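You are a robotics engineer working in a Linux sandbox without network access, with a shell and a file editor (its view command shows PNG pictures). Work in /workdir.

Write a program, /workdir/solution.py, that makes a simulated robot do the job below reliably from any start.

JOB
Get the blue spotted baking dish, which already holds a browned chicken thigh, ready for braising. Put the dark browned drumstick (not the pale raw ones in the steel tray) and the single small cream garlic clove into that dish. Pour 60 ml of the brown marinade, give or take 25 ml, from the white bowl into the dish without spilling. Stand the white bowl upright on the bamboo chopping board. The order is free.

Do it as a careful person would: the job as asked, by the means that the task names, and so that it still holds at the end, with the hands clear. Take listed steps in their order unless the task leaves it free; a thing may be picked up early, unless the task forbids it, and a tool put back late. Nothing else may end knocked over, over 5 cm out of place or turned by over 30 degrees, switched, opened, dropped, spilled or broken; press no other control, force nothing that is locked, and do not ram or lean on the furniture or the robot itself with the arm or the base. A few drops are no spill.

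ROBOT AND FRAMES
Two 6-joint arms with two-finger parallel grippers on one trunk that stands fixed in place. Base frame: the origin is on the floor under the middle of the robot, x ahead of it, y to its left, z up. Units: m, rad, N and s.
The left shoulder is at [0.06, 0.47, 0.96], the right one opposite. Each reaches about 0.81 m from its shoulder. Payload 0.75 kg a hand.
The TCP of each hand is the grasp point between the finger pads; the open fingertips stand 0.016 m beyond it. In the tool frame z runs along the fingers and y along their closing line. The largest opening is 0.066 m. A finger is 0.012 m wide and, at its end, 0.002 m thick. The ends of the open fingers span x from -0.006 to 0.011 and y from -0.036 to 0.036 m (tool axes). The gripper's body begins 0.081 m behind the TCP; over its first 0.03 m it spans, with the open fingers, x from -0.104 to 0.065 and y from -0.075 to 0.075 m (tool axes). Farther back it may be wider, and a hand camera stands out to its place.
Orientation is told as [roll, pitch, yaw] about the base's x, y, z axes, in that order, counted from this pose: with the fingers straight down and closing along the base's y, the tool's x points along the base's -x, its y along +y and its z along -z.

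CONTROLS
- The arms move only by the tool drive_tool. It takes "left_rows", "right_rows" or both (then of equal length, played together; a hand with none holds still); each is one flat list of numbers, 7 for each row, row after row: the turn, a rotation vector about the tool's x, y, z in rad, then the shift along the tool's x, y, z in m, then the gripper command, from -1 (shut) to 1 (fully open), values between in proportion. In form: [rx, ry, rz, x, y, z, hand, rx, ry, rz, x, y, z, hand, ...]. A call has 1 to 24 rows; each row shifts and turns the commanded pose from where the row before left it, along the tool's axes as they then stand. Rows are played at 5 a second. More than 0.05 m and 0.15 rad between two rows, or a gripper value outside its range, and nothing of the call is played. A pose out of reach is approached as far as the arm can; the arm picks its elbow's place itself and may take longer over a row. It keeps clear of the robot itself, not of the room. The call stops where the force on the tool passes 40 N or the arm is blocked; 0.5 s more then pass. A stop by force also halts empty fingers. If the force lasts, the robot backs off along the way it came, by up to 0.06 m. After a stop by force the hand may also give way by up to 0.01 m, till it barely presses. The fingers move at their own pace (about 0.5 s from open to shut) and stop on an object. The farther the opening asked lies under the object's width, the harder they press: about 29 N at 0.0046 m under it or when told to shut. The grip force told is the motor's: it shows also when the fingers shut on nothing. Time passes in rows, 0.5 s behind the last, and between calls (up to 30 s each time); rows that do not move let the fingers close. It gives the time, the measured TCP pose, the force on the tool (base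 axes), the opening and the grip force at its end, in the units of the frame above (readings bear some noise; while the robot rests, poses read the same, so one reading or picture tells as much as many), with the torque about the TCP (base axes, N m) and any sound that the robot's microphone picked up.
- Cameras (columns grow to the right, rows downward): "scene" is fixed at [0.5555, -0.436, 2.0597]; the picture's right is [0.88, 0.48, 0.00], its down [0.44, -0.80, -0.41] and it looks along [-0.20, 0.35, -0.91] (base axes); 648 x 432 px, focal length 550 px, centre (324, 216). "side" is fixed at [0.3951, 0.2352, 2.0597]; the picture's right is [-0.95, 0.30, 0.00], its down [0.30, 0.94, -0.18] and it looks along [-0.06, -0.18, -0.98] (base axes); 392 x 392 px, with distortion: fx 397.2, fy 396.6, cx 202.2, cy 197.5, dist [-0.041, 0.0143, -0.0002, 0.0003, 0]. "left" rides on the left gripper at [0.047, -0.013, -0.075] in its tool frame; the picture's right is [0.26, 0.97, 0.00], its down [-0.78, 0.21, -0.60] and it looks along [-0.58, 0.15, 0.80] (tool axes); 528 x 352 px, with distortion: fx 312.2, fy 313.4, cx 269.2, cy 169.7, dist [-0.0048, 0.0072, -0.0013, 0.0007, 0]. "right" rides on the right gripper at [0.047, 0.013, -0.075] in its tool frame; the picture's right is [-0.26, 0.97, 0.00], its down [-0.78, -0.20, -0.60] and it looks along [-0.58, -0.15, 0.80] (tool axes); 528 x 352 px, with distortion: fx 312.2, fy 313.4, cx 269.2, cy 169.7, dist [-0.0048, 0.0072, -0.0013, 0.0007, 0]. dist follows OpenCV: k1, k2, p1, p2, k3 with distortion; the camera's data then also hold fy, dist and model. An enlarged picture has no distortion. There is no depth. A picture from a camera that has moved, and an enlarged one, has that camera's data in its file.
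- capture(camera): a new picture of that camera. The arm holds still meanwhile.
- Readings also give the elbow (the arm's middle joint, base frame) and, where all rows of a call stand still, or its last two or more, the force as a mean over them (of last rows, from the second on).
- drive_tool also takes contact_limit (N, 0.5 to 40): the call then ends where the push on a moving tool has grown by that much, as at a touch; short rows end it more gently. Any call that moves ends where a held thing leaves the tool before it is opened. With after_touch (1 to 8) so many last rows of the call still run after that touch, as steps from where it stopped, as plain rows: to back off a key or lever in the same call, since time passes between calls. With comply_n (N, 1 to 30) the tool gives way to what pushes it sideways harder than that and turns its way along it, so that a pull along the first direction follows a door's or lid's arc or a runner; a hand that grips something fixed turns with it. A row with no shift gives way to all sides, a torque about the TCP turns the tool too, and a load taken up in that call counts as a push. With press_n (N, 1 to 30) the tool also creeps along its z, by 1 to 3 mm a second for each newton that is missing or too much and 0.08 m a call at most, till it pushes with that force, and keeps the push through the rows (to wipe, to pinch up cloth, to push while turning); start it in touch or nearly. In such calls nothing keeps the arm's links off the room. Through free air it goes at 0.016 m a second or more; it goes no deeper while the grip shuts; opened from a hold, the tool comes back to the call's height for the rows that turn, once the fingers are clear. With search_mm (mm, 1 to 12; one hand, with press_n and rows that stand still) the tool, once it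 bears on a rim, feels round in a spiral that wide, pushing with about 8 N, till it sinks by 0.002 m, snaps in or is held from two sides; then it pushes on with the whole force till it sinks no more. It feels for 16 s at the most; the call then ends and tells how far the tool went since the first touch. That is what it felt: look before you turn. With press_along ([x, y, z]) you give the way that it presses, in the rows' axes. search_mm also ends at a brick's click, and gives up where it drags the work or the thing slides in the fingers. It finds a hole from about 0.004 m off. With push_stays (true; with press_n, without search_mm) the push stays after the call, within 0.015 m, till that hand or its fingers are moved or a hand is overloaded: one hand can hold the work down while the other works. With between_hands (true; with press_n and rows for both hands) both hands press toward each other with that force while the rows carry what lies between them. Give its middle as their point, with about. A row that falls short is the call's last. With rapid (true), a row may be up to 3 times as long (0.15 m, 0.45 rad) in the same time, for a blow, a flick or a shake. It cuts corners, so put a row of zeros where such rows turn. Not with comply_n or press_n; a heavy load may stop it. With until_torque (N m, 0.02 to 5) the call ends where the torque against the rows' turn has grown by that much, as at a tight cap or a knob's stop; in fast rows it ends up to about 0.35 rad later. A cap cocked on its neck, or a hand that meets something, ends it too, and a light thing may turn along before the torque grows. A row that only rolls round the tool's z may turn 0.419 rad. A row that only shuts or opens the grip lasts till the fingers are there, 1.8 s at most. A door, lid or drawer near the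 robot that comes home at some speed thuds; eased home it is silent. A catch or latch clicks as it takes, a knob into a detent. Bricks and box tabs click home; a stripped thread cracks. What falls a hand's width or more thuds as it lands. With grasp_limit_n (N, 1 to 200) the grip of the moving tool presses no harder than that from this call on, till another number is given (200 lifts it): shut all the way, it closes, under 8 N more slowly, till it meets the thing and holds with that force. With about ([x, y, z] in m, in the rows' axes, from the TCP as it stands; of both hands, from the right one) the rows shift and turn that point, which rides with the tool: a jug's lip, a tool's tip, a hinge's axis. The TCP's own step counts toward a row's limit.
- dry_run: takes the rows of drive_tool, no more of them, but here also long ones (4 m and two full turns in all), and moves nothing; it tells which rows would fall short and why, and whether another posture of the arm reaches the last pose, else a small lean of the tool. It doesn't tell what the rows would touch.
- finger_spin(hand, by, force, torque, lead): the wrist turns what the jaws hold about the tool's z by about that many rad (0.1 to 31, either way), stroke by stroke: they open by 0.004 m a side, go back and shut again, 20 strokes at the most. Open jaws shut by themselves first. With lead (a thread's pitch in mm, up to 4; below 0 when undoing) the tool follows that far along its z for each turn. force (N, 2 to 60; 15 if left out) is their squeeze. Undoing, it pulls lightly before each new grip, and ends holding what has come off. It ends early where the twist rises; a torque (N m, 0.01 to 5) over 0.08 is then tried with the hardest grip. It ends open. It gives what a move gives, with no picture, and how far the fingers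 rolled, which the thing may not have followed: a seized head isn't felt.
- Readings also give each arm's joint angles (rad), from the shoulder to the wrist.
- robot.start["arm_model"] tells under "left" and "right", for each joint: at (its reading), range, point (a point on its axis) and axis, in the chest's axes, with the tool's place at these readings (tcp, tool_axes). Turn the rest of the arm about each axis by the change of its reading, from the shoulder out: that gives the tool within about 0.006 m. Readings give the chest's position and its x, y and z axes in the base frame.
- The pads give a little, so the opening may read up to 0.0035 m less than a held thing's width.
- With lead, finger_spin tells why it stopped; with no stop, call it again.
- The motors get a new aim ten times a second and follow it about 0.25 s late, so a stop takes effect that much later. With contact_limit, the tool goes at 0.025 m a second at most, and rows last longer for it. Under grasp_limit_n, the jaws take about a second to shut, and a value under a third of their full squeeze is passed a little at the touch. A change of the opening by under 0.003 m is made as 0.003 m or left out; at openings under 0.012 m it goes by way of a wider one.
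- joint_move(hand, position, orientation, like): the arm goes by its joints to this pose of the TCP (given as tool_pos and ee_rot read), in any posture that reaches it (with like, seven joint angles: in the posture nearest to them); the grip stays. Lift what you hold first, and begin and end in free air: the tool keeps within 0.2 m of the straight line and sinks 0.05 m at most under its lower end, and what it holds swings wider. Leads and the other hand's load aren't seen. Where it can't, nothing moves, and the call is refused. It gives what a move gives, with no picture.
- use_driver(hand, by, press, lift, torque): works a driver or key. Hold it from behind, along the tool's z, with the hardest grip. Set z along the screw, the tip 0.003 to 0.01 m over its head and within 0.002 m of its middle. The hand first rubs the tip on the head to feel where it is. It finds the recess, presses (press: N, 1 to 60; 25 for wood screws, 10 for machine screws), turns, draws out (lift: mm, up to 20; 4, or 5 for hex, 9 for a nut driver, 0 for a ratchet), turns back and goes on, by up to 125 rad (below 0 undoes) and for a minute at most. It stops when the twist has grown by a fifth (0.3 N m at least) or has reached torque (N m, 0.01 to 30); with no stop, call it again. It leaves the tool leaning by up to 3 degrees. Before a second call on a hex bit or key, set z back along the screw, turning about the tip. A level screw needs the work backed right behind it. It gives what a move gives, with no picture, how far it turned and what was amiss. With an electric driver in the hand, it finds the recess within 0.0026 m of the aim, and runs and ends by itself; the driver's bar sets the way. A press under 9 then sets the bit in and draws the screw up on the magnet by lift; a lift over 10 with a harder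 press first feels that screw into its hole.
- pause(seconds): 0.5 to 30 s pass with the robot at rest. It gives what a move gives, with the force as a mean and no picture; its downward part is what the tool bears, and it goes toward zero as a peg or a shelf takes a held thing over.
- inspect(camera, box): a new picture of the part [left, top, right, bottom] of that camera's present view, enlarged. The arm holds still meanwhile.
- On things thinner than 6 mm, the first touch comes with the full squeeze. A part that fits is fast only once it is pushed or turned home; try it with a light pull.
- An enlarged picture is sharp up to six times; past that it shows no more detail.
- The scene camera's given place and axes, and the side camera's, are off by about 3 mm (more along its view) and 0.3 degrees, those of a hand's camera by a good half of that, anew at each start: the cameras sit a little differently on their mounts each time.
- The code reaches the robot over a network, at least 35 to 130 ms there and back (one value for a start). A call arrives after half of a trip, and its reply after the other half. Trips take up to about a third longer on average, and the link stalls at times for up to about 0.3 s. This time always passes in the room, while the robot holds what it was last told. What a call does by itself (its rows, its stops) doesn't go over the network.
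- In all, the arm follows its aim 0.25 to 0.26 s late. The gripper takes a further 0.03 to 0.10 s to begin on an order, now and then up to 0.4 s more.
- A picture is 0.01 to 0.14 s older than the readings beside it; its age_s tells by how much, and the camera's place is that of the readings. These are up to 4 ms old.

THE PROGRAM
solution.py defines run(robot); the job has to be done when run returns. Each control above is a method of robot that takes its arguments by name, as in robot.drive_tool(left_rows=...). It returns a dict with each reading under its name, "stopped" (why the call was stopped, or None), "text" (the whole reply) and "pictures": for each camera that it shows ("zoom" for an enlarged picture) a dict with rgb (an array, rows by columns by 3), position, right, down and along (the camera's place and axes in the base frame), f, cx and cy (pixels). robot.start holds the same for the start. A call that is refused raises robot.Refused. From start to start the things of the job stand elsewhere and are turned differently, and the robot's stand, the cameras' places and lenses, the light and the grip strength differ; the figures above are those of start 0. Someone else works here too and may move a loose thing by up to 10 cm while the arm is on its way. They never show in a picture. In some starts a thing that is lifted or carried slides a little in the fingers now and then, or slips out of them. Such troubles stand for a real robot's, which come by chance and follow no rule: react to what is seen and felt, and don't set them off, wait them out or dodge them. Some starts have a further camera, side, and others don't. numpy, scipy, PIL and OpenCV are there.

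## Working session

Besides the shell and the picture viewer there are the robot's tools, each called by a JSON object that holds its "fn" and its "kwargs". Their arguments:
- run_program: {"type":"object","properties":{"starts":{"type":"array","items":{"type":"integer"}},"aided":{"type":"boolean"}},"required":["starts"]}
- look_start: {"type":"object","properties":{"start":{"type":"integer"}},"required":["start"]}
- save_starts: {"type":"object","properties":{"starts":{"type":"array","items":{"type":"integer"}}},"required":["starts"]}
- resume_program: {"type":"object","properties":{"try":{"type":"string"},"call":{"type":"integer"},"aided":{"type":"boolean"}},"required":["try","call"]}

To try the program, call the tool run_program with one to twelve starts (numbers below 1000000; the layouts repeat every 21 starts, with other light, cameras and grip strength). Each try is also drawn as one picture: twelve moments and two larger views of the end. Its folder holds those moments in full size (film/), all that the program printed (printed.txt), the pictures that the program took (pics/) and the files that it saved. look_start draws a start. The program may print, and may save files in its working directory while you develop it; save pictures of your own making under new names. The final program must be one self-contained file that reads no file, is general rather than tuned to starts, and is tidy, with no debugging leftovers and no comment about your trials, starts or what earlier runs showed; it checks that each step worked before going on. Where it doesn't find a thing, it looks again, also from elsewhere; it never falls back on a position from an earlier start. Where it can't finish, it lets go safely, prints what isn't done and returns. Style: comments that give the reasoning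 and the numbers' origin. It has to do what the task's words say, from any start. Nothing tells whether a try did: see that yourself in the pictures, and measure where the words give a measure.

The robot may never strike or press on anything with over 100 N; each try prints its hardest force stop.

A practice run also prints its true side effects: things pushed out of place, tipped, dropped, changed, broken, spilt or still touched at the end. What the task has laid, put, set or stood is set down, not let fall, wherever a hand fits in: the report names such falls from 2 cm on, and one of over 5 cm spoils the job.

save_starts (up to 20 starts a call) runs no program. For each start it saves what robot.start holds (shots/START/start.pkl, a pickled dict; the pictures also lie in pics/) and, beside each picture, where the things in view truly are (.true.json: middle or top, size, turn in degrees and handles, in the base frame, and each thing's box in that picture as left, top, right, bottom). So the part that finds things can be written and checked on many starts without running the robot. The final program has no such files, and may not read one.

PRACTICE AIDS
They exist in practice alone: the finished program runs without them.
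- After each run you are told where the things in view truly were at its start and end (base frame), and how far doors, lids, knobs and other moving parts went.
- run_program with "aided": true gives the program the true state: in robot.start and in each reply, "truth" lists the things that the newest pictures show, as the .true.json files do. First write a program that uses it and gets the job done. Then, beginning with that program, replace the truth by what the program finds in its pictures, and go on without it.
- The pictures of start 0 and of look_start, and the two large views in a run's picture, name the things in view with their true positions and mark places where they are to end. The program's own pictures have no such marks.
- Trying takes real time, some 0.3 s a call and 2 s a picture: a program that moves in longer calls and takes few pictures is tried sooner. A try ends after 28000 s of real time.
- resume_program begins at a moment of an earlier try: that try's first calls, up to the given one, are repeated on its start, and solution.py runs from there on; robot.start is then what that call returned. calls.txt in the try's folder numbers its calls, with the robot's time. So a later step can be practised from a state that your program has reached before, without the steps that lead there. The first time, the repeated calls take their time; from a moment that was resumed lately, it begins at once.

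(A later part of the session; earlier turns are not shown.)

View /workdir/dev/m1.png

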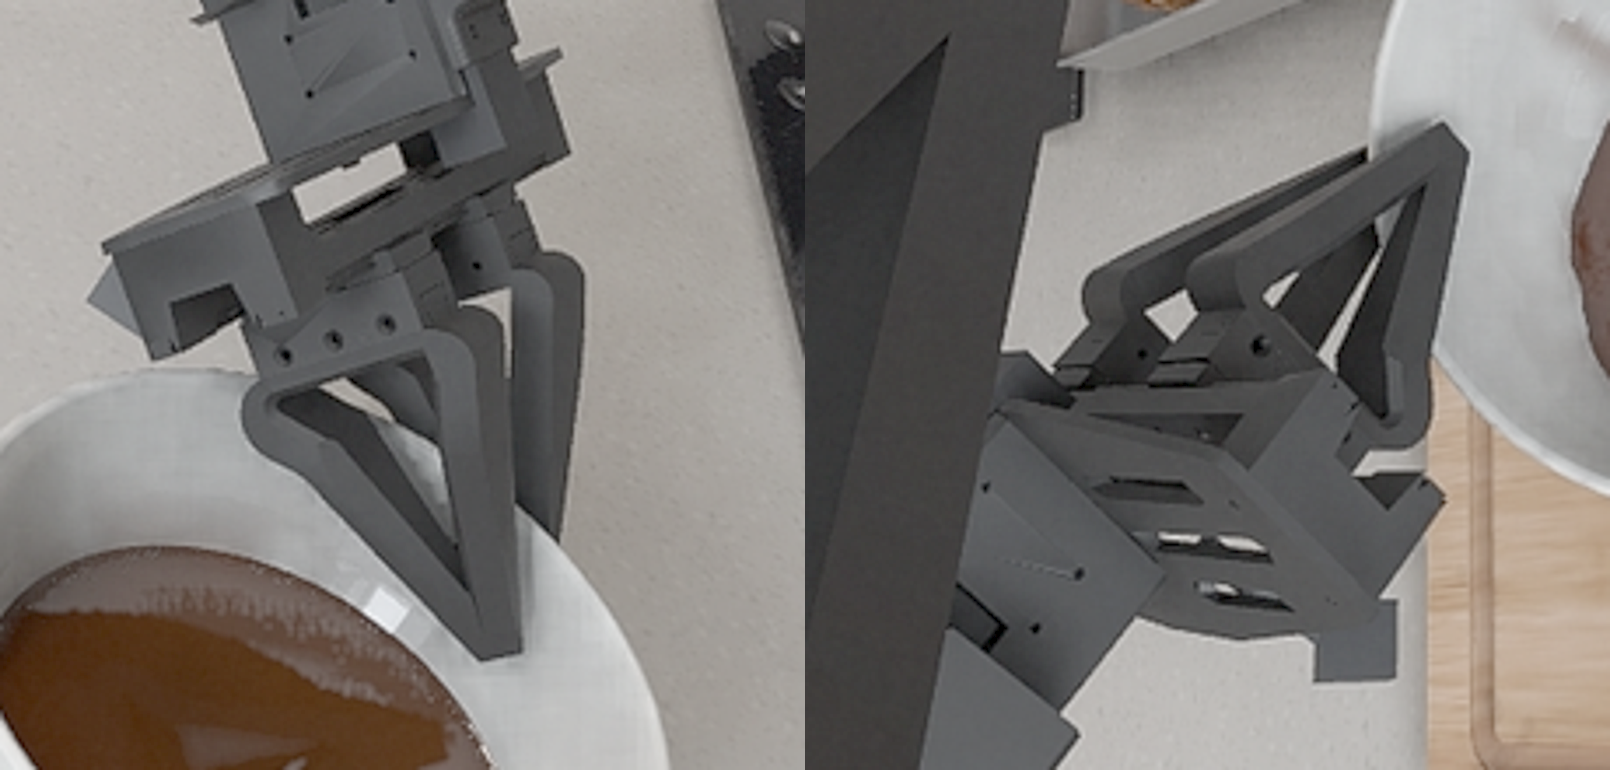

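```bash
cd /workdir; ls; ls dev runs; cat dev/parts/1_head.py dev/parts/2_vision.py
```

```text
__pycache__
dev
pics
runs
shots
solution.py
start0
dev:
D.pkl
__pycache__
base.py
build.sh
calib.py
clean.py
col.py
ed.py
feas.py
fitd.py
m0.png
m1.png
m2.png
m3.png
mask.py
mont.py
montage.py
montage2.py
parts
replay.py
t1.py
t10.py
t2.py
t3.py
t4.py
t5.py
t6.py
t7.py
t8.py
t9.py
trace.py
v.png
v2.png
vis.py

runs:
003_start5
004_start5
005_start3
005_start5
006_start10
007_start18
007_start5
008_start4
009_start0
009_start8
010_start0
010_start4
"""Gets the baking dish ready for braising.

The right hand sets the drumstick and the garlic clove down in the dish. The
left hand pinches the bowl's rim, pours, and stands the bowl on the board.
While one hand works, the camera of the other one watches it.

The hands truly lie some degrees off their readings. The rims of the dish and
the bowl are level circles of known size and height, so each sight of one
tells where the camera really is; joint offsets are fitted to all these sights.

Lengths are in m, angles in rad, volumes in ml. A pose is a 4 x 4 matrix.
"""
from collections import namedtuple

import cv2
import numpy as np
from scipy import ndimage
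from scipy.optimize import least_squares
from scipy.spatial.transform import Rotation

# Sizes of the things and heights over the floor, as measured on them.
COUNTER_Z = 0.900
BOARD_Z = 0.918
BOARD_HALF = np.array([0.230, 0.186])
DISH_FLOOR_Z = 0.925
DISH_INSIDE = 0.106                  # radius halfway up the wall
DISH_HANDLES = 0.142                 # radius that the handles reach
MEAT_TOP_Z = 0.968                   # top of a piece of chicken in the dish
BOWL_HEIGHT = 0.068
BOWL_FOOT = 0.034                    # radius
BOWL_OUTSIDE = 0.0745                # the bowl is part of a hollow sphere
BOWL_INSIDE = 0.0703
BOWL_CENTRE = 0.0035                 # the sphere's centre over the rim
BOWL_BOTTOM = 0.0644                 # the flat inner bottom under that centre

# A rim is a ring of that radius with a rounded edge; rim_z is its crest at rest.
Vessel = namedtuple("Vessel", "name radius edge rim_z")
DISH = Vessel("dish", 0.1175, 0.004, 0.959)
BOWL = Vessel("bowl", 0.0727, 0.0017, COUNTER_Z + BOWL_HEIGHT)

# half_height: of the middle over the support; area: seen from above, in m^2;
# widths: what the gripper can read when it holds the thing across.
Food = namedtuple("Food", "name half_height area widths")
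DRUMSTICK = Food("drumstick", 0.022, 48e-4, (0.025, 0.060))
GARLIC = Food("garlic clove", 0.0065, 3.6e-4, (0.005, 0.022))

POUR_ML = 60.0
POUR_TOLERANCE = 25.0

# The gripper, from its data sheet: corners of its body, then the fingertips.
FULL_OPENING = 0.066
FINGERTIP = 0.016
HAND = np.array([[x, y, z] for x in (-0.104, 0.065) for y in (-0.075, 0.075)
                 for z in (-0.081, -0.130)]
                + [[0.0, y, FINGERTIP] for y in (-0.036, 0.036)])
# Boxes and a jug beside the board reach 1.03; a joint move may sink by 0.05.
TRAVEL_Z = 1.085

UP = np.array([0.0, 0.0, 1.0])
FINGERS_DOWN = np.diag([-1.0, 1.0, -1.0])


class Trouble(Exception):
    """A step did not work out."""


# ---------------------------------------------------------------- geometry

def unit(v):
    return np.asarray(v, float) / np.linalg.norm(v, axis=-1, keepdims=True)


def turn(vector):
    return cv2.Rodrigues(np.asarray(vector, float))[0]


def turn_vector(rotation):
    return Rotation.from_matrix(rotation).as_rotvec()


def about_y(angle):
    return turn([0, angle, 0])


def about_z(angle):
    return turn([0, 0, angle])


def angle_between(a, b):
    return np.arctan2(np.linalg.norm(np.cross(a, b)), np.dot(a, b))


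def align(a, b):
    """The smallest rotation that takes direction a to direction b."""
    axis = np.cross(a, b)
    return turn(axis / (np.linalg.norm(axis) + 1e-12) * angle_between(a, b))


def heading(azimuth, elevation=0.0):
    return about_z(azimuth) @ [np.cos(elevation), 0, np.sin(elevation)]


def azimuth_of(v):
    return np.arctan2(v[1], v[0])


def at_height(point, z):
    return np.array([point[0], point[1], z])


def apart(a, b):
    """Horizontal distance; a may be an array of points."""
    return np.linalg.norm(np.asarray(a)[..., :2] - np.asarray(b)[:2], axis=-1)


def circle(normal=UP, count=72):
    """Unit vectors all round a normal."""
    a = np.arange(count) * 2 * np.pi / count
    return np.stack([np.cos(a), np.sin(a), 0 * a], -1) @ align(UP, normal).T


def pose_of(rotation, position):
    pose = np.eye(4)
    pose[:3, :3], pose[:3, 3] = rotation, position
    return pose


def apply(pose, points):
    return np.asarray(points) @ pose[:3, :3].T + pose[:3, 3]


def shifted(pose, by):
    return pose_of(pose[:3, :3], pose[:3, 3] + by)


def turned(pose, rotation, pivot):
    return pose_of(rotation, pivot - rotation @ pivot) @ pose


def step_between(a, b):
    """Turn and shift from pose a to pose b, along a's axes."""
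    step = np.linalg.inv(a) @ b
    return turn_vector(step[:3, :3]), step[:3, 3]


# ---------------------------------------------------------------- pictures

def camera_pose(data):
    u, _, v = np.linalg.svd(np.array([data["right"], data["down"], data["along"]]).T)
    return pose_of(u @ v, data["position"])


def sample(image, pixels):
    """The image at a 2-d array of pixel positions; NaN outside it."""
    pixels = np.nan_to_num(pixels, nan=-9).astype(np.float32)
    return cv2.remap(image, pixels[..., 0], pixels[..., 1], cv2.INTER_LINEAR,
                     borderValue=(np.nan,) * 4)


class Picture:
    """A picture and its camera. A hand camera's pose follows the arm's fitted offsets."""

    def __init__(self, data, arm=None):
        self.rgb = cv2.GaussianBlur(np.asarray(data["rgb"], np.float32), (0, 0), 0.8)
        self.focal = np.array([data["f"], data.get("fy", data["f"])])
        self.centre = np.array([data["cx"], data["cy"]])
        self.distortion = data.get("dist", [0] * 5)
        self.told = camera_pose(data)
        self.arm = arm
        if arm:
            self.angles = arm.posture_for(self.told @ np.linalg.inv(arm.mount))

    @property
    def pose(self):
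        if not self.arm:
            return self.told
        return self.arm.pose_at(self.angles + self.arm.offsets) @ self.arm.mount

    @property
    def eye(self):
        return self.pose[:3, 3]

    def project(self, points):
        """Pixels of base-frame points; NaN for those far outside the field of view."""
        local = apply(np.linalg.inv(self.pose), points)
        depth = np.where(local[..., 2] > 0.5 * np.linalg.norm(local, axis=-1), local[..., 2], np.nan)
        x, y = local[..., 0] / depth, local[..., 1] / depth
        k1, k2, p1, p2, k3 = self.distortion
        r2 = x * x + y * y
        gain = 1 + r2 * (k1 + r2 * (k2 + r2 * k3))
        bent = [x * gain + 2 * p1 * x * y + p2 * (r2 + 2 * x * x),
                y * gain + 2 * p2 * x * y + p1 * (r2 + 2 * y * y)]
        return np.stack(bent, -1) * self.focal + self.centre


class TopView:
    """A picture redrawn as a map of the level plane through centre.

    Colours are logarithms of channel ratios, which shade and exposure leave alone:
    red = log(R/G) is 0.22 on the board, 0.45 on browned meat and -0.07 on the dish;
    warm = log(G/B) is 0.22 on the board, 0.3 on garlic and -0.08 on the dish.
    """

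    def __init__(self, picture, centre, half, cell):
        ticks = np.arange(-round(half / cell), round(half / cell) + 1) * cell
        self.cell = cell
        self.points = centre + np.stack(np.meshgrid(ticks, ticks, [0.0], indexing="ij"), -1)[:, :, 0]
        log = np.log(sample(picture.rgb, picture.project(self.points)) + 4)
        self.light = log[..., 1]
        self.red = log[..., 0] - log[..., 1]
        self.warm = log[..., 1] - log[..., 2]
        # The robot's own fingers are dark and colourless.
        self.seen = (self.light > 4.2) | (self.red > 0.12)
        self.wood = (self.red > 0.12) & (self.red < 0.33) & (self.warm > 0.11) & (self.light > 4.2)

    def disc(self, outer, inner=-1.0):
        ticks = np.arange(-round(outer / self.cell), round(outer / self.cell) + 1) * self.cell
        radius = np.hypot(*np.meshgrid(ticks, ticks))
        return ((radius <= outer + self.cell / 4) & (radius > inner)).astype(np.uint8)

    def mean(self, values, outer, inner=-1.0):
        """Mean over a disc or ring round each cell; what isn't seen counts as 0."""
        kernel = self.disc(outer, inner).astype(np.float32)
        values = np.where(self.seen, values, 0).astype(np.float32)
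        return cv2.filter2D(values, -1, kernel / kernel.sum(), borderType=cv2.BORDER_CONSTANT)

    def tidy(self, mask, thinnest, gaps):
        """The mask without thin lines, narrow gaps and holes."""
        mask = cv2.morphologyEx(mask.astype(np.uint8), cv2.MORPH_OPEN, self.disc(thinnest / 2))
        return ndimage.binary_fill_holes(cv2.morphologyEx(mask, cv2.MORPH_CLOSE, self.disc(gaps / 2)))

    def lookup(self, values, points):
        """A map's values at base-frame points."""
        index = (points[..., :2] - self.points[0, 0, :2]) / self.cell
        return ndimage.map_coordinates(values, np.moveaxis(index, -1, 0), order=1, mode="nearest")


# ---------------------------------------------------------------- dish, bowl and board

def rim_guesses(picture, vessel, centre, half, count=3):
    """The likeliest places of a vessel's rim within half of centre."""
    view = TopView(picture, centre, half + 0.1, 0.005)
    if vessel is DISH:
        # Bluish inside the rim, and less so all round it.
        blue = np.clip(-(view.red + view.warm), -0.2, 0.12)
        inside = view.mean(blue, 0.12, 0.085)
        score = np.minimum(inside - view.mean(blue, 0.155, 0.125), 3 * inside + 0.05)
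    else:
        # A light, colourless ring, with brown some 0.04 m further down.
        lower = TopView(picture, centre - 0.04 * UP, half + 0.1, 0.005)
        white = (np.abs(view.red) < 0.12) & (view.light > 4.3)
        brown = (lower.red > 0.1) & (lower.light < 4.7)
        score = lower.mean(brown, 0.055) * view.mean(white, 0.085, 0.065) ** 3
    guesses = []
    for _ in range(count):
        guesses.append(view.points[np.unravel_index(score.argmax(), score.shape)])
        score[apart(view.points, guesses[-1]) < 0.04] = -1
    return guesses


def rim_outline(vessel, eye, centre, normal):
    """Points of a vessel's outline, and at each the way from its white to the darker side."""
    radial = circle(normal, 120)
    core = centre + vessel.radius * radial - vessel.edge * normal
    sight = unit(core - eye)
    outward = unit(np.cross(np.cross(normal, radial), sight)) * np.sign(sight @ normal)[:, None]
    if vessel is DISH:
        return core + vessel.edge * outward, outward
    # The bowl's near rim blends into its outer wall, so there the inner edge
    # is taken, and the sphere's own outline below it.
    outward[(sight * (radial - 0.08 * normal)).sum(1) < 0] *= -1
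    middle = centre + BOWL_CENTRE * normal
    sine = BOWL_OUTSIDE / np.linalg.norm(middle - eye)
    grazing = circle(unit(middle - eye), 120) * np.sqrt(1 - sine ** 2) - unit(middle - eye) * sine
    wall = middle + BOWL_OUTSIDE * grazing
    below = (centre - wall) @ normal
    shown = (below > 0.003) & (below < 0.04)
    return (np.vstack([core + vessel.edge * outward, wall[shown]]),
            np.vstack([outward, grazing[shown]]))


def edge_offsets(image, pixels, across, reach):
    """Where the image darkens most along each pixel's direction, and by how much."""
    steps = np.arange(-reach - 1, reach + 1.01, 0.5)
    profile = sample(image, pixels[:, None] + steps[:, None] * across[:, None])
    drop = np.nan_to_num(profile[:, :-4] - profile[:, 4:])
    # An edge counts only if its lighter side can be the white of the vessel.
    drop[profile[:, :-4] < np.percentile(np.nan_to_num(profile), 90) - 0.9] = 0
    steps = steps[2:-2]
    merit = np.sqrt(np.maximum(drop, 0)) * np.exp(-0.5 * (steps / reach) ** 2)
    best = np.clip(merit.argmax(1), 1, len(steps) - 2)
    before, peak, after = (drop[np.arange(len(drop)), best + k] for k in (-1, 0, 1))
    between = np.clip((before - after) / (2 * (before - 2 * peak + after) - 1e-9), -1, 1)
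    return steps[best] + 0.5 * between, peak


Rim = namedtuple("Rim", "centre normal quality")


def fit_rim(picture, vessel, centre, normal=UP):
    """Pulls a rim's pose onto the picture's edges; quality is the share of outline that fits."""
    whiteness = np.log(picture.rgb.min(-1) + 25)
    guessed = normal
    # The guess holds weakly: 0.03 m and 0.1 rad.
    prior = np.diag(np.array([0.03] * 3 + [0.1] * 2) ** -2.0)
    for reach in (0.014, 0.010, 0.007, 0.004, 0.0025, 0.0015, 0.0015):
        points, outward = rim_outline(vessel, picture.eye, centre, normal)
        pixels = picture.project(points)
        across = picture.project(points + 1e-3 * outward) - pixels
        if not np.isfinite(across).all():
            return Rim(centre, normal, 0.0)
        scale = np.median(np.linalg.norm(across, axis=1)) * 1e3
        across, reach = unit(across), max(3.0, reach * scale)
        offsets, contrast = edge_offsets(whiteness, pixels, across, reach)
        axes = align(UP, normal).T[:2]
        moves = list(np.eye(3)) + [np.cross(axis, points - centre) for axis in axes]
        jacobian = np.stack([((picture.project(points + 1e-5 * move) - pixels) * across).sum(1) / 1e-5
                             for move in moves], -1)
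        drift = np.r_[0, 0, 0, axes @ np.cross(guessed, normal)]
        noise, change = max(0.5, reach / 6), np.zeros(5)
        for lenience in np.maximum(1, 3 - 0.4 * np.arange(12)):
            misfit = (jacobian @ change - offsets) / (noise * lenience)
            weight = np.clip(contrast / 0.08, 0, 1) / (2 * noise * (1 + misfit ** 2)) ** 2
            change = np.linalg.solve(jacobian.T @ (jacobian * weight[:, None]) + prior,
                                     jacobian.T @ (weight * offsets) - prior @ drift)
        centre, normal = centre + change[:3], turn(change[3:] @ axes) @ normal
    fits = (np.abs(jacobian @ change - offsets) < max(1.0, 0.0006 * scale)) & (contrast > 0.03)
    return Rim(centre, normal, fits.mean())


def find_rim(picture, vessel, centre, normal=UP, half=0.15):
    """The vessel's rim at or within half of centre, or None.

    A true rim fits along half of its outline or more, a chance one along a third.
    """
    def merit(rim):
        likely = abs(rim.centre[2] - centre[2]) < 0.04 and angle_between(rim.normal, normal) < 0.35
        return rim.quality * likely

    best = fit_rim(picture, vessel, centre, normal)
    if merit(best) < 0.6:
        others = [fit_rim(picture, vessel, guess, normal)
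                  for guess in rim_guesses(picture, vessel, centre, half)]
        best = max([best] + others, key=merit)
    return best if merit(best) > 0.42 else None


def fit_board(pictures, dish):
    """The board's pose (x along its length), and those of its corners that no picture shows.

    It is the rectangle of the board's size with most wood inside its outline and least outside.
    """
    views = [TopView(picture, at_height(dish, BOARD_Z), 0.45, 0.003) for picture in pictures]
    view = views[0]
    votes = sum(np.where(v.wood, 1.0, -1.0) * (v.seen & (v.red < 0.33)) for v in views)
    votes = np.clip(votes, -1, 1) * (apart(view.points, dish) > DISH_HANDLES)
    along = np.linspace(-1, 1, 31)[:, None]
    border = np.vstack([np.hstack([along, 0 * along + side])[:, ::order]
                        for side in (-1, 1) for order in (1, -1)])

    def best_of(middle, yaws, shifts, band):
        smooth = ndimage.gaussian_filter(votes, band / 2 / view.cell)
        middles = middle + np.stack(np.meshgrid(shifts, shifts), -1).reshape(-1, 1, 2)
        options = []
        for yaw in yaws:
            inside, outside = (view.lookup(smooth, middles + (border * (BOARD_HALF + grow))
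                                           @ about_z(yaw)[:2, :2].T).mean(1) for grow in (-band, band))
            score = inside - outside
            options.append((score.max(), yaw, middles[score.argmax(), 0]))
        return max(options, key=lambda option: option[0])

    _, yaw, middle = best_of(dish[:2], np.arange(0, np.pi, 0.08), np.arange(-0.14, 0.141, 0.014), 0.02)
    score, yaw, middle = best_of(middle, yaw + np.arange(-0.06, 0.061, 0.01),
                                 np.arange(-0.02, 0.021, 0.002), 0.006)
    # An outline seen all round would score 2.
    if score < 0.3:
        raise Trouble("the board's outline is not to be seen")
    board = pose_of(about_z(yaw), at_height(middle, BOARD_Z))
    corners = apply(board, [np.r_[BOARD_HALF * [x, y], 0] for x in (-1, 1) for y in (-1, 1)])
    seen = ndimage.uniform_filter(np.any([v.seen for v in views], 0) * 1.0, 20)
    return board, corners[view.lookup(seen, corners) < 0.5]


def board_margin(board, points):
    """How far points lie inside the board's short edges and inside its long edges."""
    return BOARD_HALF - np.abs(apply(np.linalg.inv(board), points)[..., :2])


# ---------------------------------------------------------------- food

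# grasp: where the TCP takes it; axis: its length, level; outline: points of its edge;
# vivid: its colour alone tells it from the other things in the kitchen.
Piece = namedtuple("Piece", "grasp axis outline vivid")


def food_colour(view, food):
    """How much a top view has of the food's colour, and the least that counts.

    Browned meat is redder than the board by 0.22 on the whole (raw meat by 0.16).
    Garlic is yellower by 0.2 than the board, the counter and the dish alike.
    """
    if food is DRUMSTICK:
        return view.red - (np.median(view.red[view.wood]) if view.wood.sum() > 200 else 0.21), 0.1
    yellow = view.warm - view.red
    usual = np.median(yellow[view.seen]) if view.seen.any() else 0.0
    return np.where((view.warm > 0.08) & (view.light > 4.2), yellow - usual, 0), 0.085


def find_pieces(picture, food, centre, half):
    """All blobs of a food's colour and size round centre, at centre's height."""
    view = TopView(picture, centre, half, 0.001 if half < 0.2 else 0.0015)
    colour, least = food_colour(view, food)
    labels, count = ndimage.label(view.tidy(colour > least, 0.006, food.half_height / 2))
    areas = np.bincount(labels.ravel()) * view.cell ** 2
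    # A slanted look smears a lump out over the plane.
    smear = 1 / max(0.4, unit(picture.eye - centre)[2])
    pieces = []
    for label in range(1, count + 1):
        if not 0.45 * food.area < areas[label] < 1.7 * food.area * smear:
            continue
        blob = labels == label
        points = view.points[blob]
        middle = points.mean(0)
        axis = np.r_[np.linalg.eigh(np.cov(points[:, :2].T))[1][:, 1], 0]
        if food is DRUMSTICK:
            # It is held at its centre of mass, or it swings round between the pads.
            # That lies a little to the thick side of the outline's centroid.
            thickness = ndimage.distance_transform_edt(blob)[blob]
            middle = np.average(points, 0, np.sqrt(thickness))
        edge = view.points[blob & ~ndimage.binary_erosion(blob)]
        vivid = np.nanmedian(colour[blob]) > 1.85 * least and np.nanmedian(view.warm[blob]) > 0.17
        pieces.append(Piece(middle, axis, edge[::max(1, len(edge) // 60)], vivid))
    return pieces


def room_in_dish(picture, dish):
    """A top view of the dish, and each cell's distance to the wall or the nearest meat."""
    view = TopView(picture, at_height(dish, (DISH_FLOOR_Z + MEAT_TOP_Z) / 2), 0.2, 0.002)
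    inside = apart(view.points, dish) < DISH_INSIDE
    free = inside & ~view.tidy(inside & (view.red > 0.15), 0.005, 0.010)
    return view, (ndimage.distance_transform_edt(free) - ndimage.distance_transform_edt(~free)) * view.cell


# ---------------------------------------------------------------- marinade

def held_volume(depth, tilt):
    """What the bowl holds up to a level that lies depth under its sphere's centre."""
    def cap(below):
        height = max(BOWL_INSIDE - below, 0.0)
        return np.pi * height ** 2 * (BOWL_INSIDE - height / 3) * 1e6

    # The flat bottom takes a small cap away, as far as the liquid covers it.
    wet, flat = np.arccos(np.minimum(np.array([depth, BOWL_BOTTOM]) / BOWL_INSIDE, 1))
    return max(cap(depth) - cap(BOWL_BOTTOM) * np.clip(0.5 + (wet - tilt) / (2 * flat), 0, 1), 0.0)


def lip_depth(tilt):
    """How far the lip's crest lies under the sphere's centre."""
    return BOWL.radius * np.sin(tilt) + (BOWL_CENTRE + BOWL.edge) * np.cos(tilt) - BOWL.edge


def brimming_tilt(volume):
    """The tilt at which that volume stands level with the lip."""
    tilts = np.arange(0, 1.25, 0.005)
    return tilts[np.argmin([abs(held_volume(lip_depth(tilt), tilt) - volume) for tilt in tilts])]


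def measure_volume(picture, rim):
    """The marinade's volume, from where its edge lies on the inner wall; None if that is unclear."""
    # The wall at each depth under the sphere's centre, all round: the sphere or its flat bottom.
    depths = np.arange(0.020, 0.0685, 0.00025)
    around = circle(count=90)
    to_bottom = (BOWL_BOTTOM - depths * rim.normal[2]) / np.maximum(-around @ rim.normal, 1e-6)[:, None]
    radii = np.clip(to_bottom, 0, np.sqrt(BOWL_INSIDE ** 2 - depths ** 2))
    wall = rim.centre + BOWL_CENTRE * rim.normal + radii[..., None] * around[:, None] - depths[:, None] * UP
    # It is seen only through the opening.
    sight = wall - picture.eye
    reach = ((rim.centre - picture.eye) @ rim.normal) / (sight @ rim.normal)
    through = np.linalg.norm(picture.eye + sight * reach[..., None] - rim.centre, axis=-1)
    shown = (reach < 1) & (through < BOWL_INSIDE - 0.003)
    if not shown.any():
        return None
    colours = sample(picture.rgb, picture.project(wall))
    colours[~shown] = np.nan
    colours /= np.percentile(np.nan_to_num(colours[shown]), 92, axis=0) + 1
    green = colours[..., 1]
    brown = (colours[..., 0] > 1.1 * green) & (green < 0.5)
    # Stains lie above the edge too: the edge is where pale above best parts from brown below.
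    parting = (np.cumsum(green > 0.5, 1) + np.cumsum(brown[:, ::-1], 1)[:, ::-1]).argmax(1)
    drop = np.nan_to_num(green[:, :-8] - green[:, 8:]) * brown[:, 8:]
    drop *= np.abs(np.arange(4, len(depths) - 4) - parting[:, None]) < 10
    clear = drop.max(1) > 0.15
    if clear.sum() < 20:
        return None
    weight = np.maximum(drop - 0.5 * drop.max(1, keepdims=True), 0)[clear]
    edge = (weight * depths[4:-4]).sum(1) / weight.sum(1)
    # The camera's small errors show as a slope of the level, of about 1 mm across the bowl.
    level = least_squares(lambda x: np.r_[x[0] + around[clear, :2] @ x[1:] - edge, x[1:]] * 1e3,
                          [np.median(edge), 0, 0], loss="cauchy", x_scale=1e-3).x[0]
    return held_volume(level, angle_between(rim.normal, UP))
```

```bash
cd /workdir; cat dev/parts/3_arm.py; cat dev/parts/dev_tail.py; cat dev/build.sh build.sh 2>/dev/null
```

```text
# ---------------------------------------------------------------- arms

class Arm:
    """One arm. Poses are true ones; the offsets turn them into what the motors read.

    A posture holds six angles: waist, tilt of the upper arm, bend of the elbow,
    roll of the forearm, pitch of the wrist and spin of the hand.
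    """

    JOINTS = [0, 1, 3, 4, 5, 6]          # the third reading belongs to no joint

    def __init__(self, robot, side):
        self.robot, self.side = robot, side
        model = robot.start["arm_model"][side]
        chest = np.array(robot.start["chest position"])
        self.shoulder, elbow, wrist = np.array(model["point"])[[1, 3, 5]] + chest
        tool = pose_of(np.array(model["tool_axes"]).T, np.array(model["tcp"]) + chest)
        self.lengths = np.linalg.norm(np.diff([self.shoulder, elbow, wrist, tool[:3, 3]], axis=0), axis=1)
        # Match the model's readings to the posture's angles, in sign and in zero.
        posture = self.posture_for(tool)
        waist = about_z(posture[0])
        forearm = waist @ about_y(posture[1] + posture[2])
        axes = [UP, waist[:, 1], waist[:, 1], forearm[:, 2], (forearm @ about_z(posture[3]))[:, 1], tool[:3, 2]]
        self.signs = np.sign((np.array(model["axis"])[self.JOINTS] * axes).sum(1))
        self.zeros = np.array(model["at"])[self.JOINTS] - self.signs * posture
        ranges = np.array(model["range"])[self.JOINTS]
        self.limits = np.sort((ranges - self.zeros[:, None]) * self.signs[:, None], 1)

        self.offsets = np.zeros(6)
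        # Reading minus command after a joint has moved up, and down: friction and sag.
        self.lags = np.array([[-0.003, 0.005, -0.004, -0.005, -0.005, -0.005],
                              [0.003, 0.035, 0.015, 0.005, 0.005, 0.005]])
        self.command = 1.0
        self.take(robot.start)
        self.aim = self.angles
        self.camera = robot.start["pictures"][side]
        self.mount = np.linalg.inv(self.pose) @ camera_pose(self.camera)
        self.home = self.pose

    # -- kinematics

    def joints_at(self, posture):
        """Elbow, wrist and the tool's pose."""
        upper = about_z(posture[0]) @ about_y(posture[1])
        fore = upper @ about_y(posture[2])
        hand = fore @ about_z(posture[3]) @ about_y(posture[4]) @ about_z(posture[5])
        elbow, wrist, tcp = self.shoulder + np.cumsum(
            [axes[:, 2] * length for axes, length in zip((upper, fore, hand), self.lengths)], 0)
        return elbow, wrist, pose_of(hand, tcp)

    def pose_at(self, posture):
        return self.joints_at(posture)[2]

    def posture_for(self, pose):
        """The elbow-up posture for a pose; out of reach, the elbow comes out straight."""
        upper, fore, hand = self.lengths
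        wrist = pose[:3, 3] - pose[:3, 2] * hand - self.shoulder
        bend = np.arccos(np.clip((wrist @ wrist - upper ** 2 - fore ** 2) / (2 * upper * fore), -1, 1))
        waist = azimuth_of(wrist)
        tilt = (np.arctan2(np.hypot(*wrist[:2]), wrist[2])
                - np.arctan2(fore * np.sin(bend), upper + fore * np.cos(bend)))
        rest = (about_z(waist) @ about_y(tilt + bend)).T @ pose[:3, :3]
        return np.array([waist, tilt, bend, azimuth_of(rest[:, 2]),
                         np.arccos(np.clip(rest[2, 2], -1, 1)), np.arctan2(rest[2, 1], -rest[2, 0])])

    def ease(self, pose):
        """By how many rad a pose is within what the arm does well; below 0 it isn't.

        With a nearly straight elbow the reckoned force runs up to the stop, and with
        a nearly straight wrist the forearm whirls round.
        """
        posture = self.posture_for(pose)
        to_limits = np.minimum(posture - self.limits[:, 0], self.limits[:, 1] - posture).min()
        return min(to_limits - 0.12, posture[2] - 0.85, posture[4] - 0.35, 2.3 - abs(posture[3]))

    def body(self, pose):
        """Points on the forearm and the hand."""
        elbow, wrist, _ = self.joints_at(self.posture_for(pose))
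        return np.vstack([np.linspace(elbow, wrist, 5), np.linspace(wrist, pose[:3, 3], 4), apply(pose, HAND)])

    # -- readings

    def take(self, reply):
        told = Rotation.from_euler("xyz", reply[self.side + "_ee_rot"]).as_matrix() @ FINGERS_DOWN
        self.angles = self.posture_for(pose_of(told, reply[self.side + "_tool_pos"]))
        self.width = reply[self.side + "_width"]

    @property
    def pose(self):
        return self.pose_at(self.angles + self.offsets)

    def learn_lags(self, ways):
        for lags, moved in zip(self.lags, (ways > 0, ways < 0)):
            lags[moved] = (self.angles - self.aim)[moved]

    # -- motion

    def swing(self, pose):
        """A joint move through free air, after rising clear of everything."""
        self.rise()
        start, aim = self.angles, self.posture_for(pose) - self.offsets
        ways = np.sign(aim - start) * (np.abs(aim - start) > 0.1)
        aim -= np.choose((ways < 0) * 1, self.lags)
        told = self.pose_at(aim)
        reply = self.robot.joint_move(
            hand=self.side, position=told[:3, 3].tolist(),
            orientation=Rotation.from_matrix(told[:3, :3] @ FINGERS_DOWN).as_euler("xyz").tolist(),
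            like=np.insert(self.signs * aim + self.zeros, 2, 0).tolist())
        self.take(reply)
        self.aim = aim
        self.check(reply)
        self.learn_lags(ways)

    def rise(self):
        """Straight up to travelling height, drawing in if the reach calls for it."""
        short = TRAVEL_Z - apply(self.pose, HAND)[:, 2].min()
        if short > 0.015:
            inward = -heading(self.angles[0])
            options = [shifted(self.pose, short * UP + back * inward) for back in np.arange(0, 0.11, 0.02)]
            self.glide(next((pose for pose in options if self.ease(pose) > -0.1), options[0]))

    def check(self, reply):
        if reply["stopped"]:
            # After a stop the robot commands the pose that it measures.
            self.aim = self.angles
            raise Trouble(f"the {self.side} arm was stopped: {reply['stopped']}")

    def play(self, aims):
        """Drives through commanded postures, one row each, or more where a row would be too long."""
        rows, last = [], self.pose_at(self.aim)
        for aim in aims:
            rotation, shift = step_between(last, self.pose_at(aim))
            parts = int(max(np.linalg.norm(shift) / 0.045, np.linalg.norm(rotation) / 0.14)) + 1
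            for between in np.linspace(self.aim, aim, parts + 1)[1:]:
                pose = self.pose_at(between)
                rows.append(np.r_[np.concatenate(step_between(last, pose)), self.command])
                last = pose
            self.aim = aim
        for first in range(0, len(rows), 24):
            reply = self.robot.drive_tool(**{self.side + "_rows": np.ravel(rows[first:first + 24]).tolist()})
            self.take(reply)
            self.check(reply)

    def follow(self, poses, free=True):
        """Moves through poses, leading each joint by the lag that it has in that direction.

        The lags are learnt anew from each move in free air.
        """
        wanted = [self.posture_for(pose) - self.offsets for pose in poses]
        if np.abs(np.diff([self.angles] + wanted, axis=0)).max() > 0.6 or min(w[2] for w in wanted) < 0.55:
            raise Trouble(f"the {self.side} arm can't follow that way")
        lag, farthest, ways, aims = self.angles - self.aim, self.angles, np.zeros(6), []
        for row, posture in enumerate(wanted):
            ahead = wanted[min(row + 2, len(wanted) - 1)]
            moves = np.abs(ahead - farthest) > 0.002
            ways = np.where(moves, np.sign(ahead - farthest), ways)
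            farthest = np.where(moves, ahead, farthest)
            lag = np.where(ways == 0, lag, np.choose((ways < 0) * 1, self.lags))
            aims.append(posture - lag)
        self.play(aims)
        if free:
            self.learn_lags(ways)

    def glide(self, pose, speed=0.1, rate=0.4, pivot=np.zeros(3), free=True):
        """Takes the tool point pivot along a straight line, with a soft start and end."""
        start = self.pose
        rotation = turn_vector(pose[:3, :3] @ start[:3, :3].T)
        first, last = apply(start, pivot), apply(pose, pivot)
        seconds = max(np.linalg.norm(last - first) / speed, np.linalg.norm(rotation) / rate)
        # Five rows a second; 22 leave room for split rows in a single call.
        t = np.linspace(0, 1, int(np.clip(5 * seconds + 1, 2, 22)) + 1)[1:]
        self.follow([shifted(turned(start, turn(rotation * s), first), (last - first) * s)
                     for s in t * t * (3 - 2 * t)], free)

    def reach(self, pose, within=0.0015, **pace):
        """Glides to a pose in free air, and corrects what friction has left."""
        for _ in range(4):
            self.glide(pose, **pace)
            rotation, shift = step_between(self.pose, pose)
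            if np.linalg.norm(shift) < within and np.linalg.norm(rotation) < 8 * within:
                return

    def grip(self, opening):
        """Opens or shuts the fingers; three rows cover their delay and their travel."""
        self.command = float(np.clip(2 * opening / FULL_OPENING - 1, -1, 1))
        self.play([self.aim] * 3)

    def wait(self, seconds):
        self.take(self.robot.pause(seconds=seconds))

    # -- the hand camera

    def view_pose(self, target, eye, roll):
        """The pose that shows target from eye in the gap between the open fingers."""
        gap = unit([-0.077 if self.side == "left" else 0.077, 0.12, 1])
        sight = unit(target - eye)
        rotation = turn(sight * roll) @ align(FINGERS_DOWN @ self.mount[:3, :3] @ gap, sight) @ FINGERS_DOWN
        return pose_of(rotation, eye - rotation @ self.mount[:3, 3])

    def picture(self, target=None, half=None):
        """A new picture; enlarged to half m round target, if that is given and in view."""
        if target is not None:
            camera = Picture(self.camera, self)
            camera.angles = self.angles
            middle = camera.project(target)
            radius = half * camera.focal[0] / np.linalg.norm(target - camera.eye)
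            size = camera.rgb.shape[1::-1]
            if np.all((middle > 20) & (middle < np.array(size) - 20)):
                box = np.r_[np.maximum(middle - radius, 0), np.minimum(middle + radius, size)]
                reply = self.robot.inspect(camera=self.side, box=box.astype(int).tolist())
                return Picture(reply["pictures"]["zoom"], self)
        return Picture(self.robot.capture(camera=self.side)["pictures"][self.side], self)


# ======== development only
import sys as _sys, pickle as _pickle, time as _time, traceback as _tb
np.set_printoptions(precision=4, suppress=True, linewidth=200)
_run = run
class _Spy:
    def __init__(s, robot):
        s._r = robot; s.start = robot.start; s.Refused = robot.Refused; s.log = []; s.t = 0
    def __getattr__(s, name):
        f = getattr(s._r, name)
        def call(**k):
            try: r = f(**k)
            except s._r.Refused as e:
                s.log.append((name, k, str(e))); print('   REFUSED', name, e); raise
            s.log.append((name, k, r)); s.t = r.get('time', s.t)
            if r.get('stopped'): print('   STOPPED', len(s.log), r['text'][:400])
            elif 'sound' in r.get('text', '') or 'heard' in r.get('text', ''): print('   SOUND', len(s.log), [l for l in r['text'].split('\n') if 'sound' in l or 'heard' in l])
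            return r
        return call
_note = Kitchen.note
def _note2(self, picture, vessel, rim):
    _note(self, picture, vessel, rim); p, _, c, n = self.sightings[-1]
    print(f'   #{len(getattr(self.robot,"log",[]))} sight {picture.arm.side} {vessel.name} q{rim.quality:.2f} raw', rim.centre, np.degrees(rim.normal[:2]).round(1), 'fit', apply(p.pose, c), np.degrees(p.pose[:2, :3] @ n).round(1), 'off', np.degrees(picture.arm.offsets).round(1))
Kitchen.note = _note2
def run(robot):
    out = _sys.stdout; _sys.stdout = open('log.txt', 'w', buffering=1); spy = _Spy(robot); t0 = _time.process_time()
    try: _run(spy)
    except BaseException: _tb.print_exc(file=_sys.stdout); print('CRASH', file=out)
    finally:
        print('calls', len(spy.log), 'time', spy.t, 'cpu', _time.process_time() - t0)
        _pickle.dump((dict(robot.start), [(n, k, r if isinstance(r, str) else dict(r)) for n, k, r in spy.log]), open('rec.pkl', 'wb')); _sys.stdout = out
#!/bin/bash
cd /workdir/dev/parts
cat 1_head.py 2_vision.py 3_arm.py 4_job.py 5_bowl.py > /workdir/dev/clean.py
if [ "$1" = final ]; then cp /workdir/dev/clean.py /workdir/solution.py; else cat /workdir/dev/clean.py dev_tail.py > /workdir/solution.py; fi
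python3 -m py_compile /workdir/solution.py && wc -l /workdir/dev/clean.py
```

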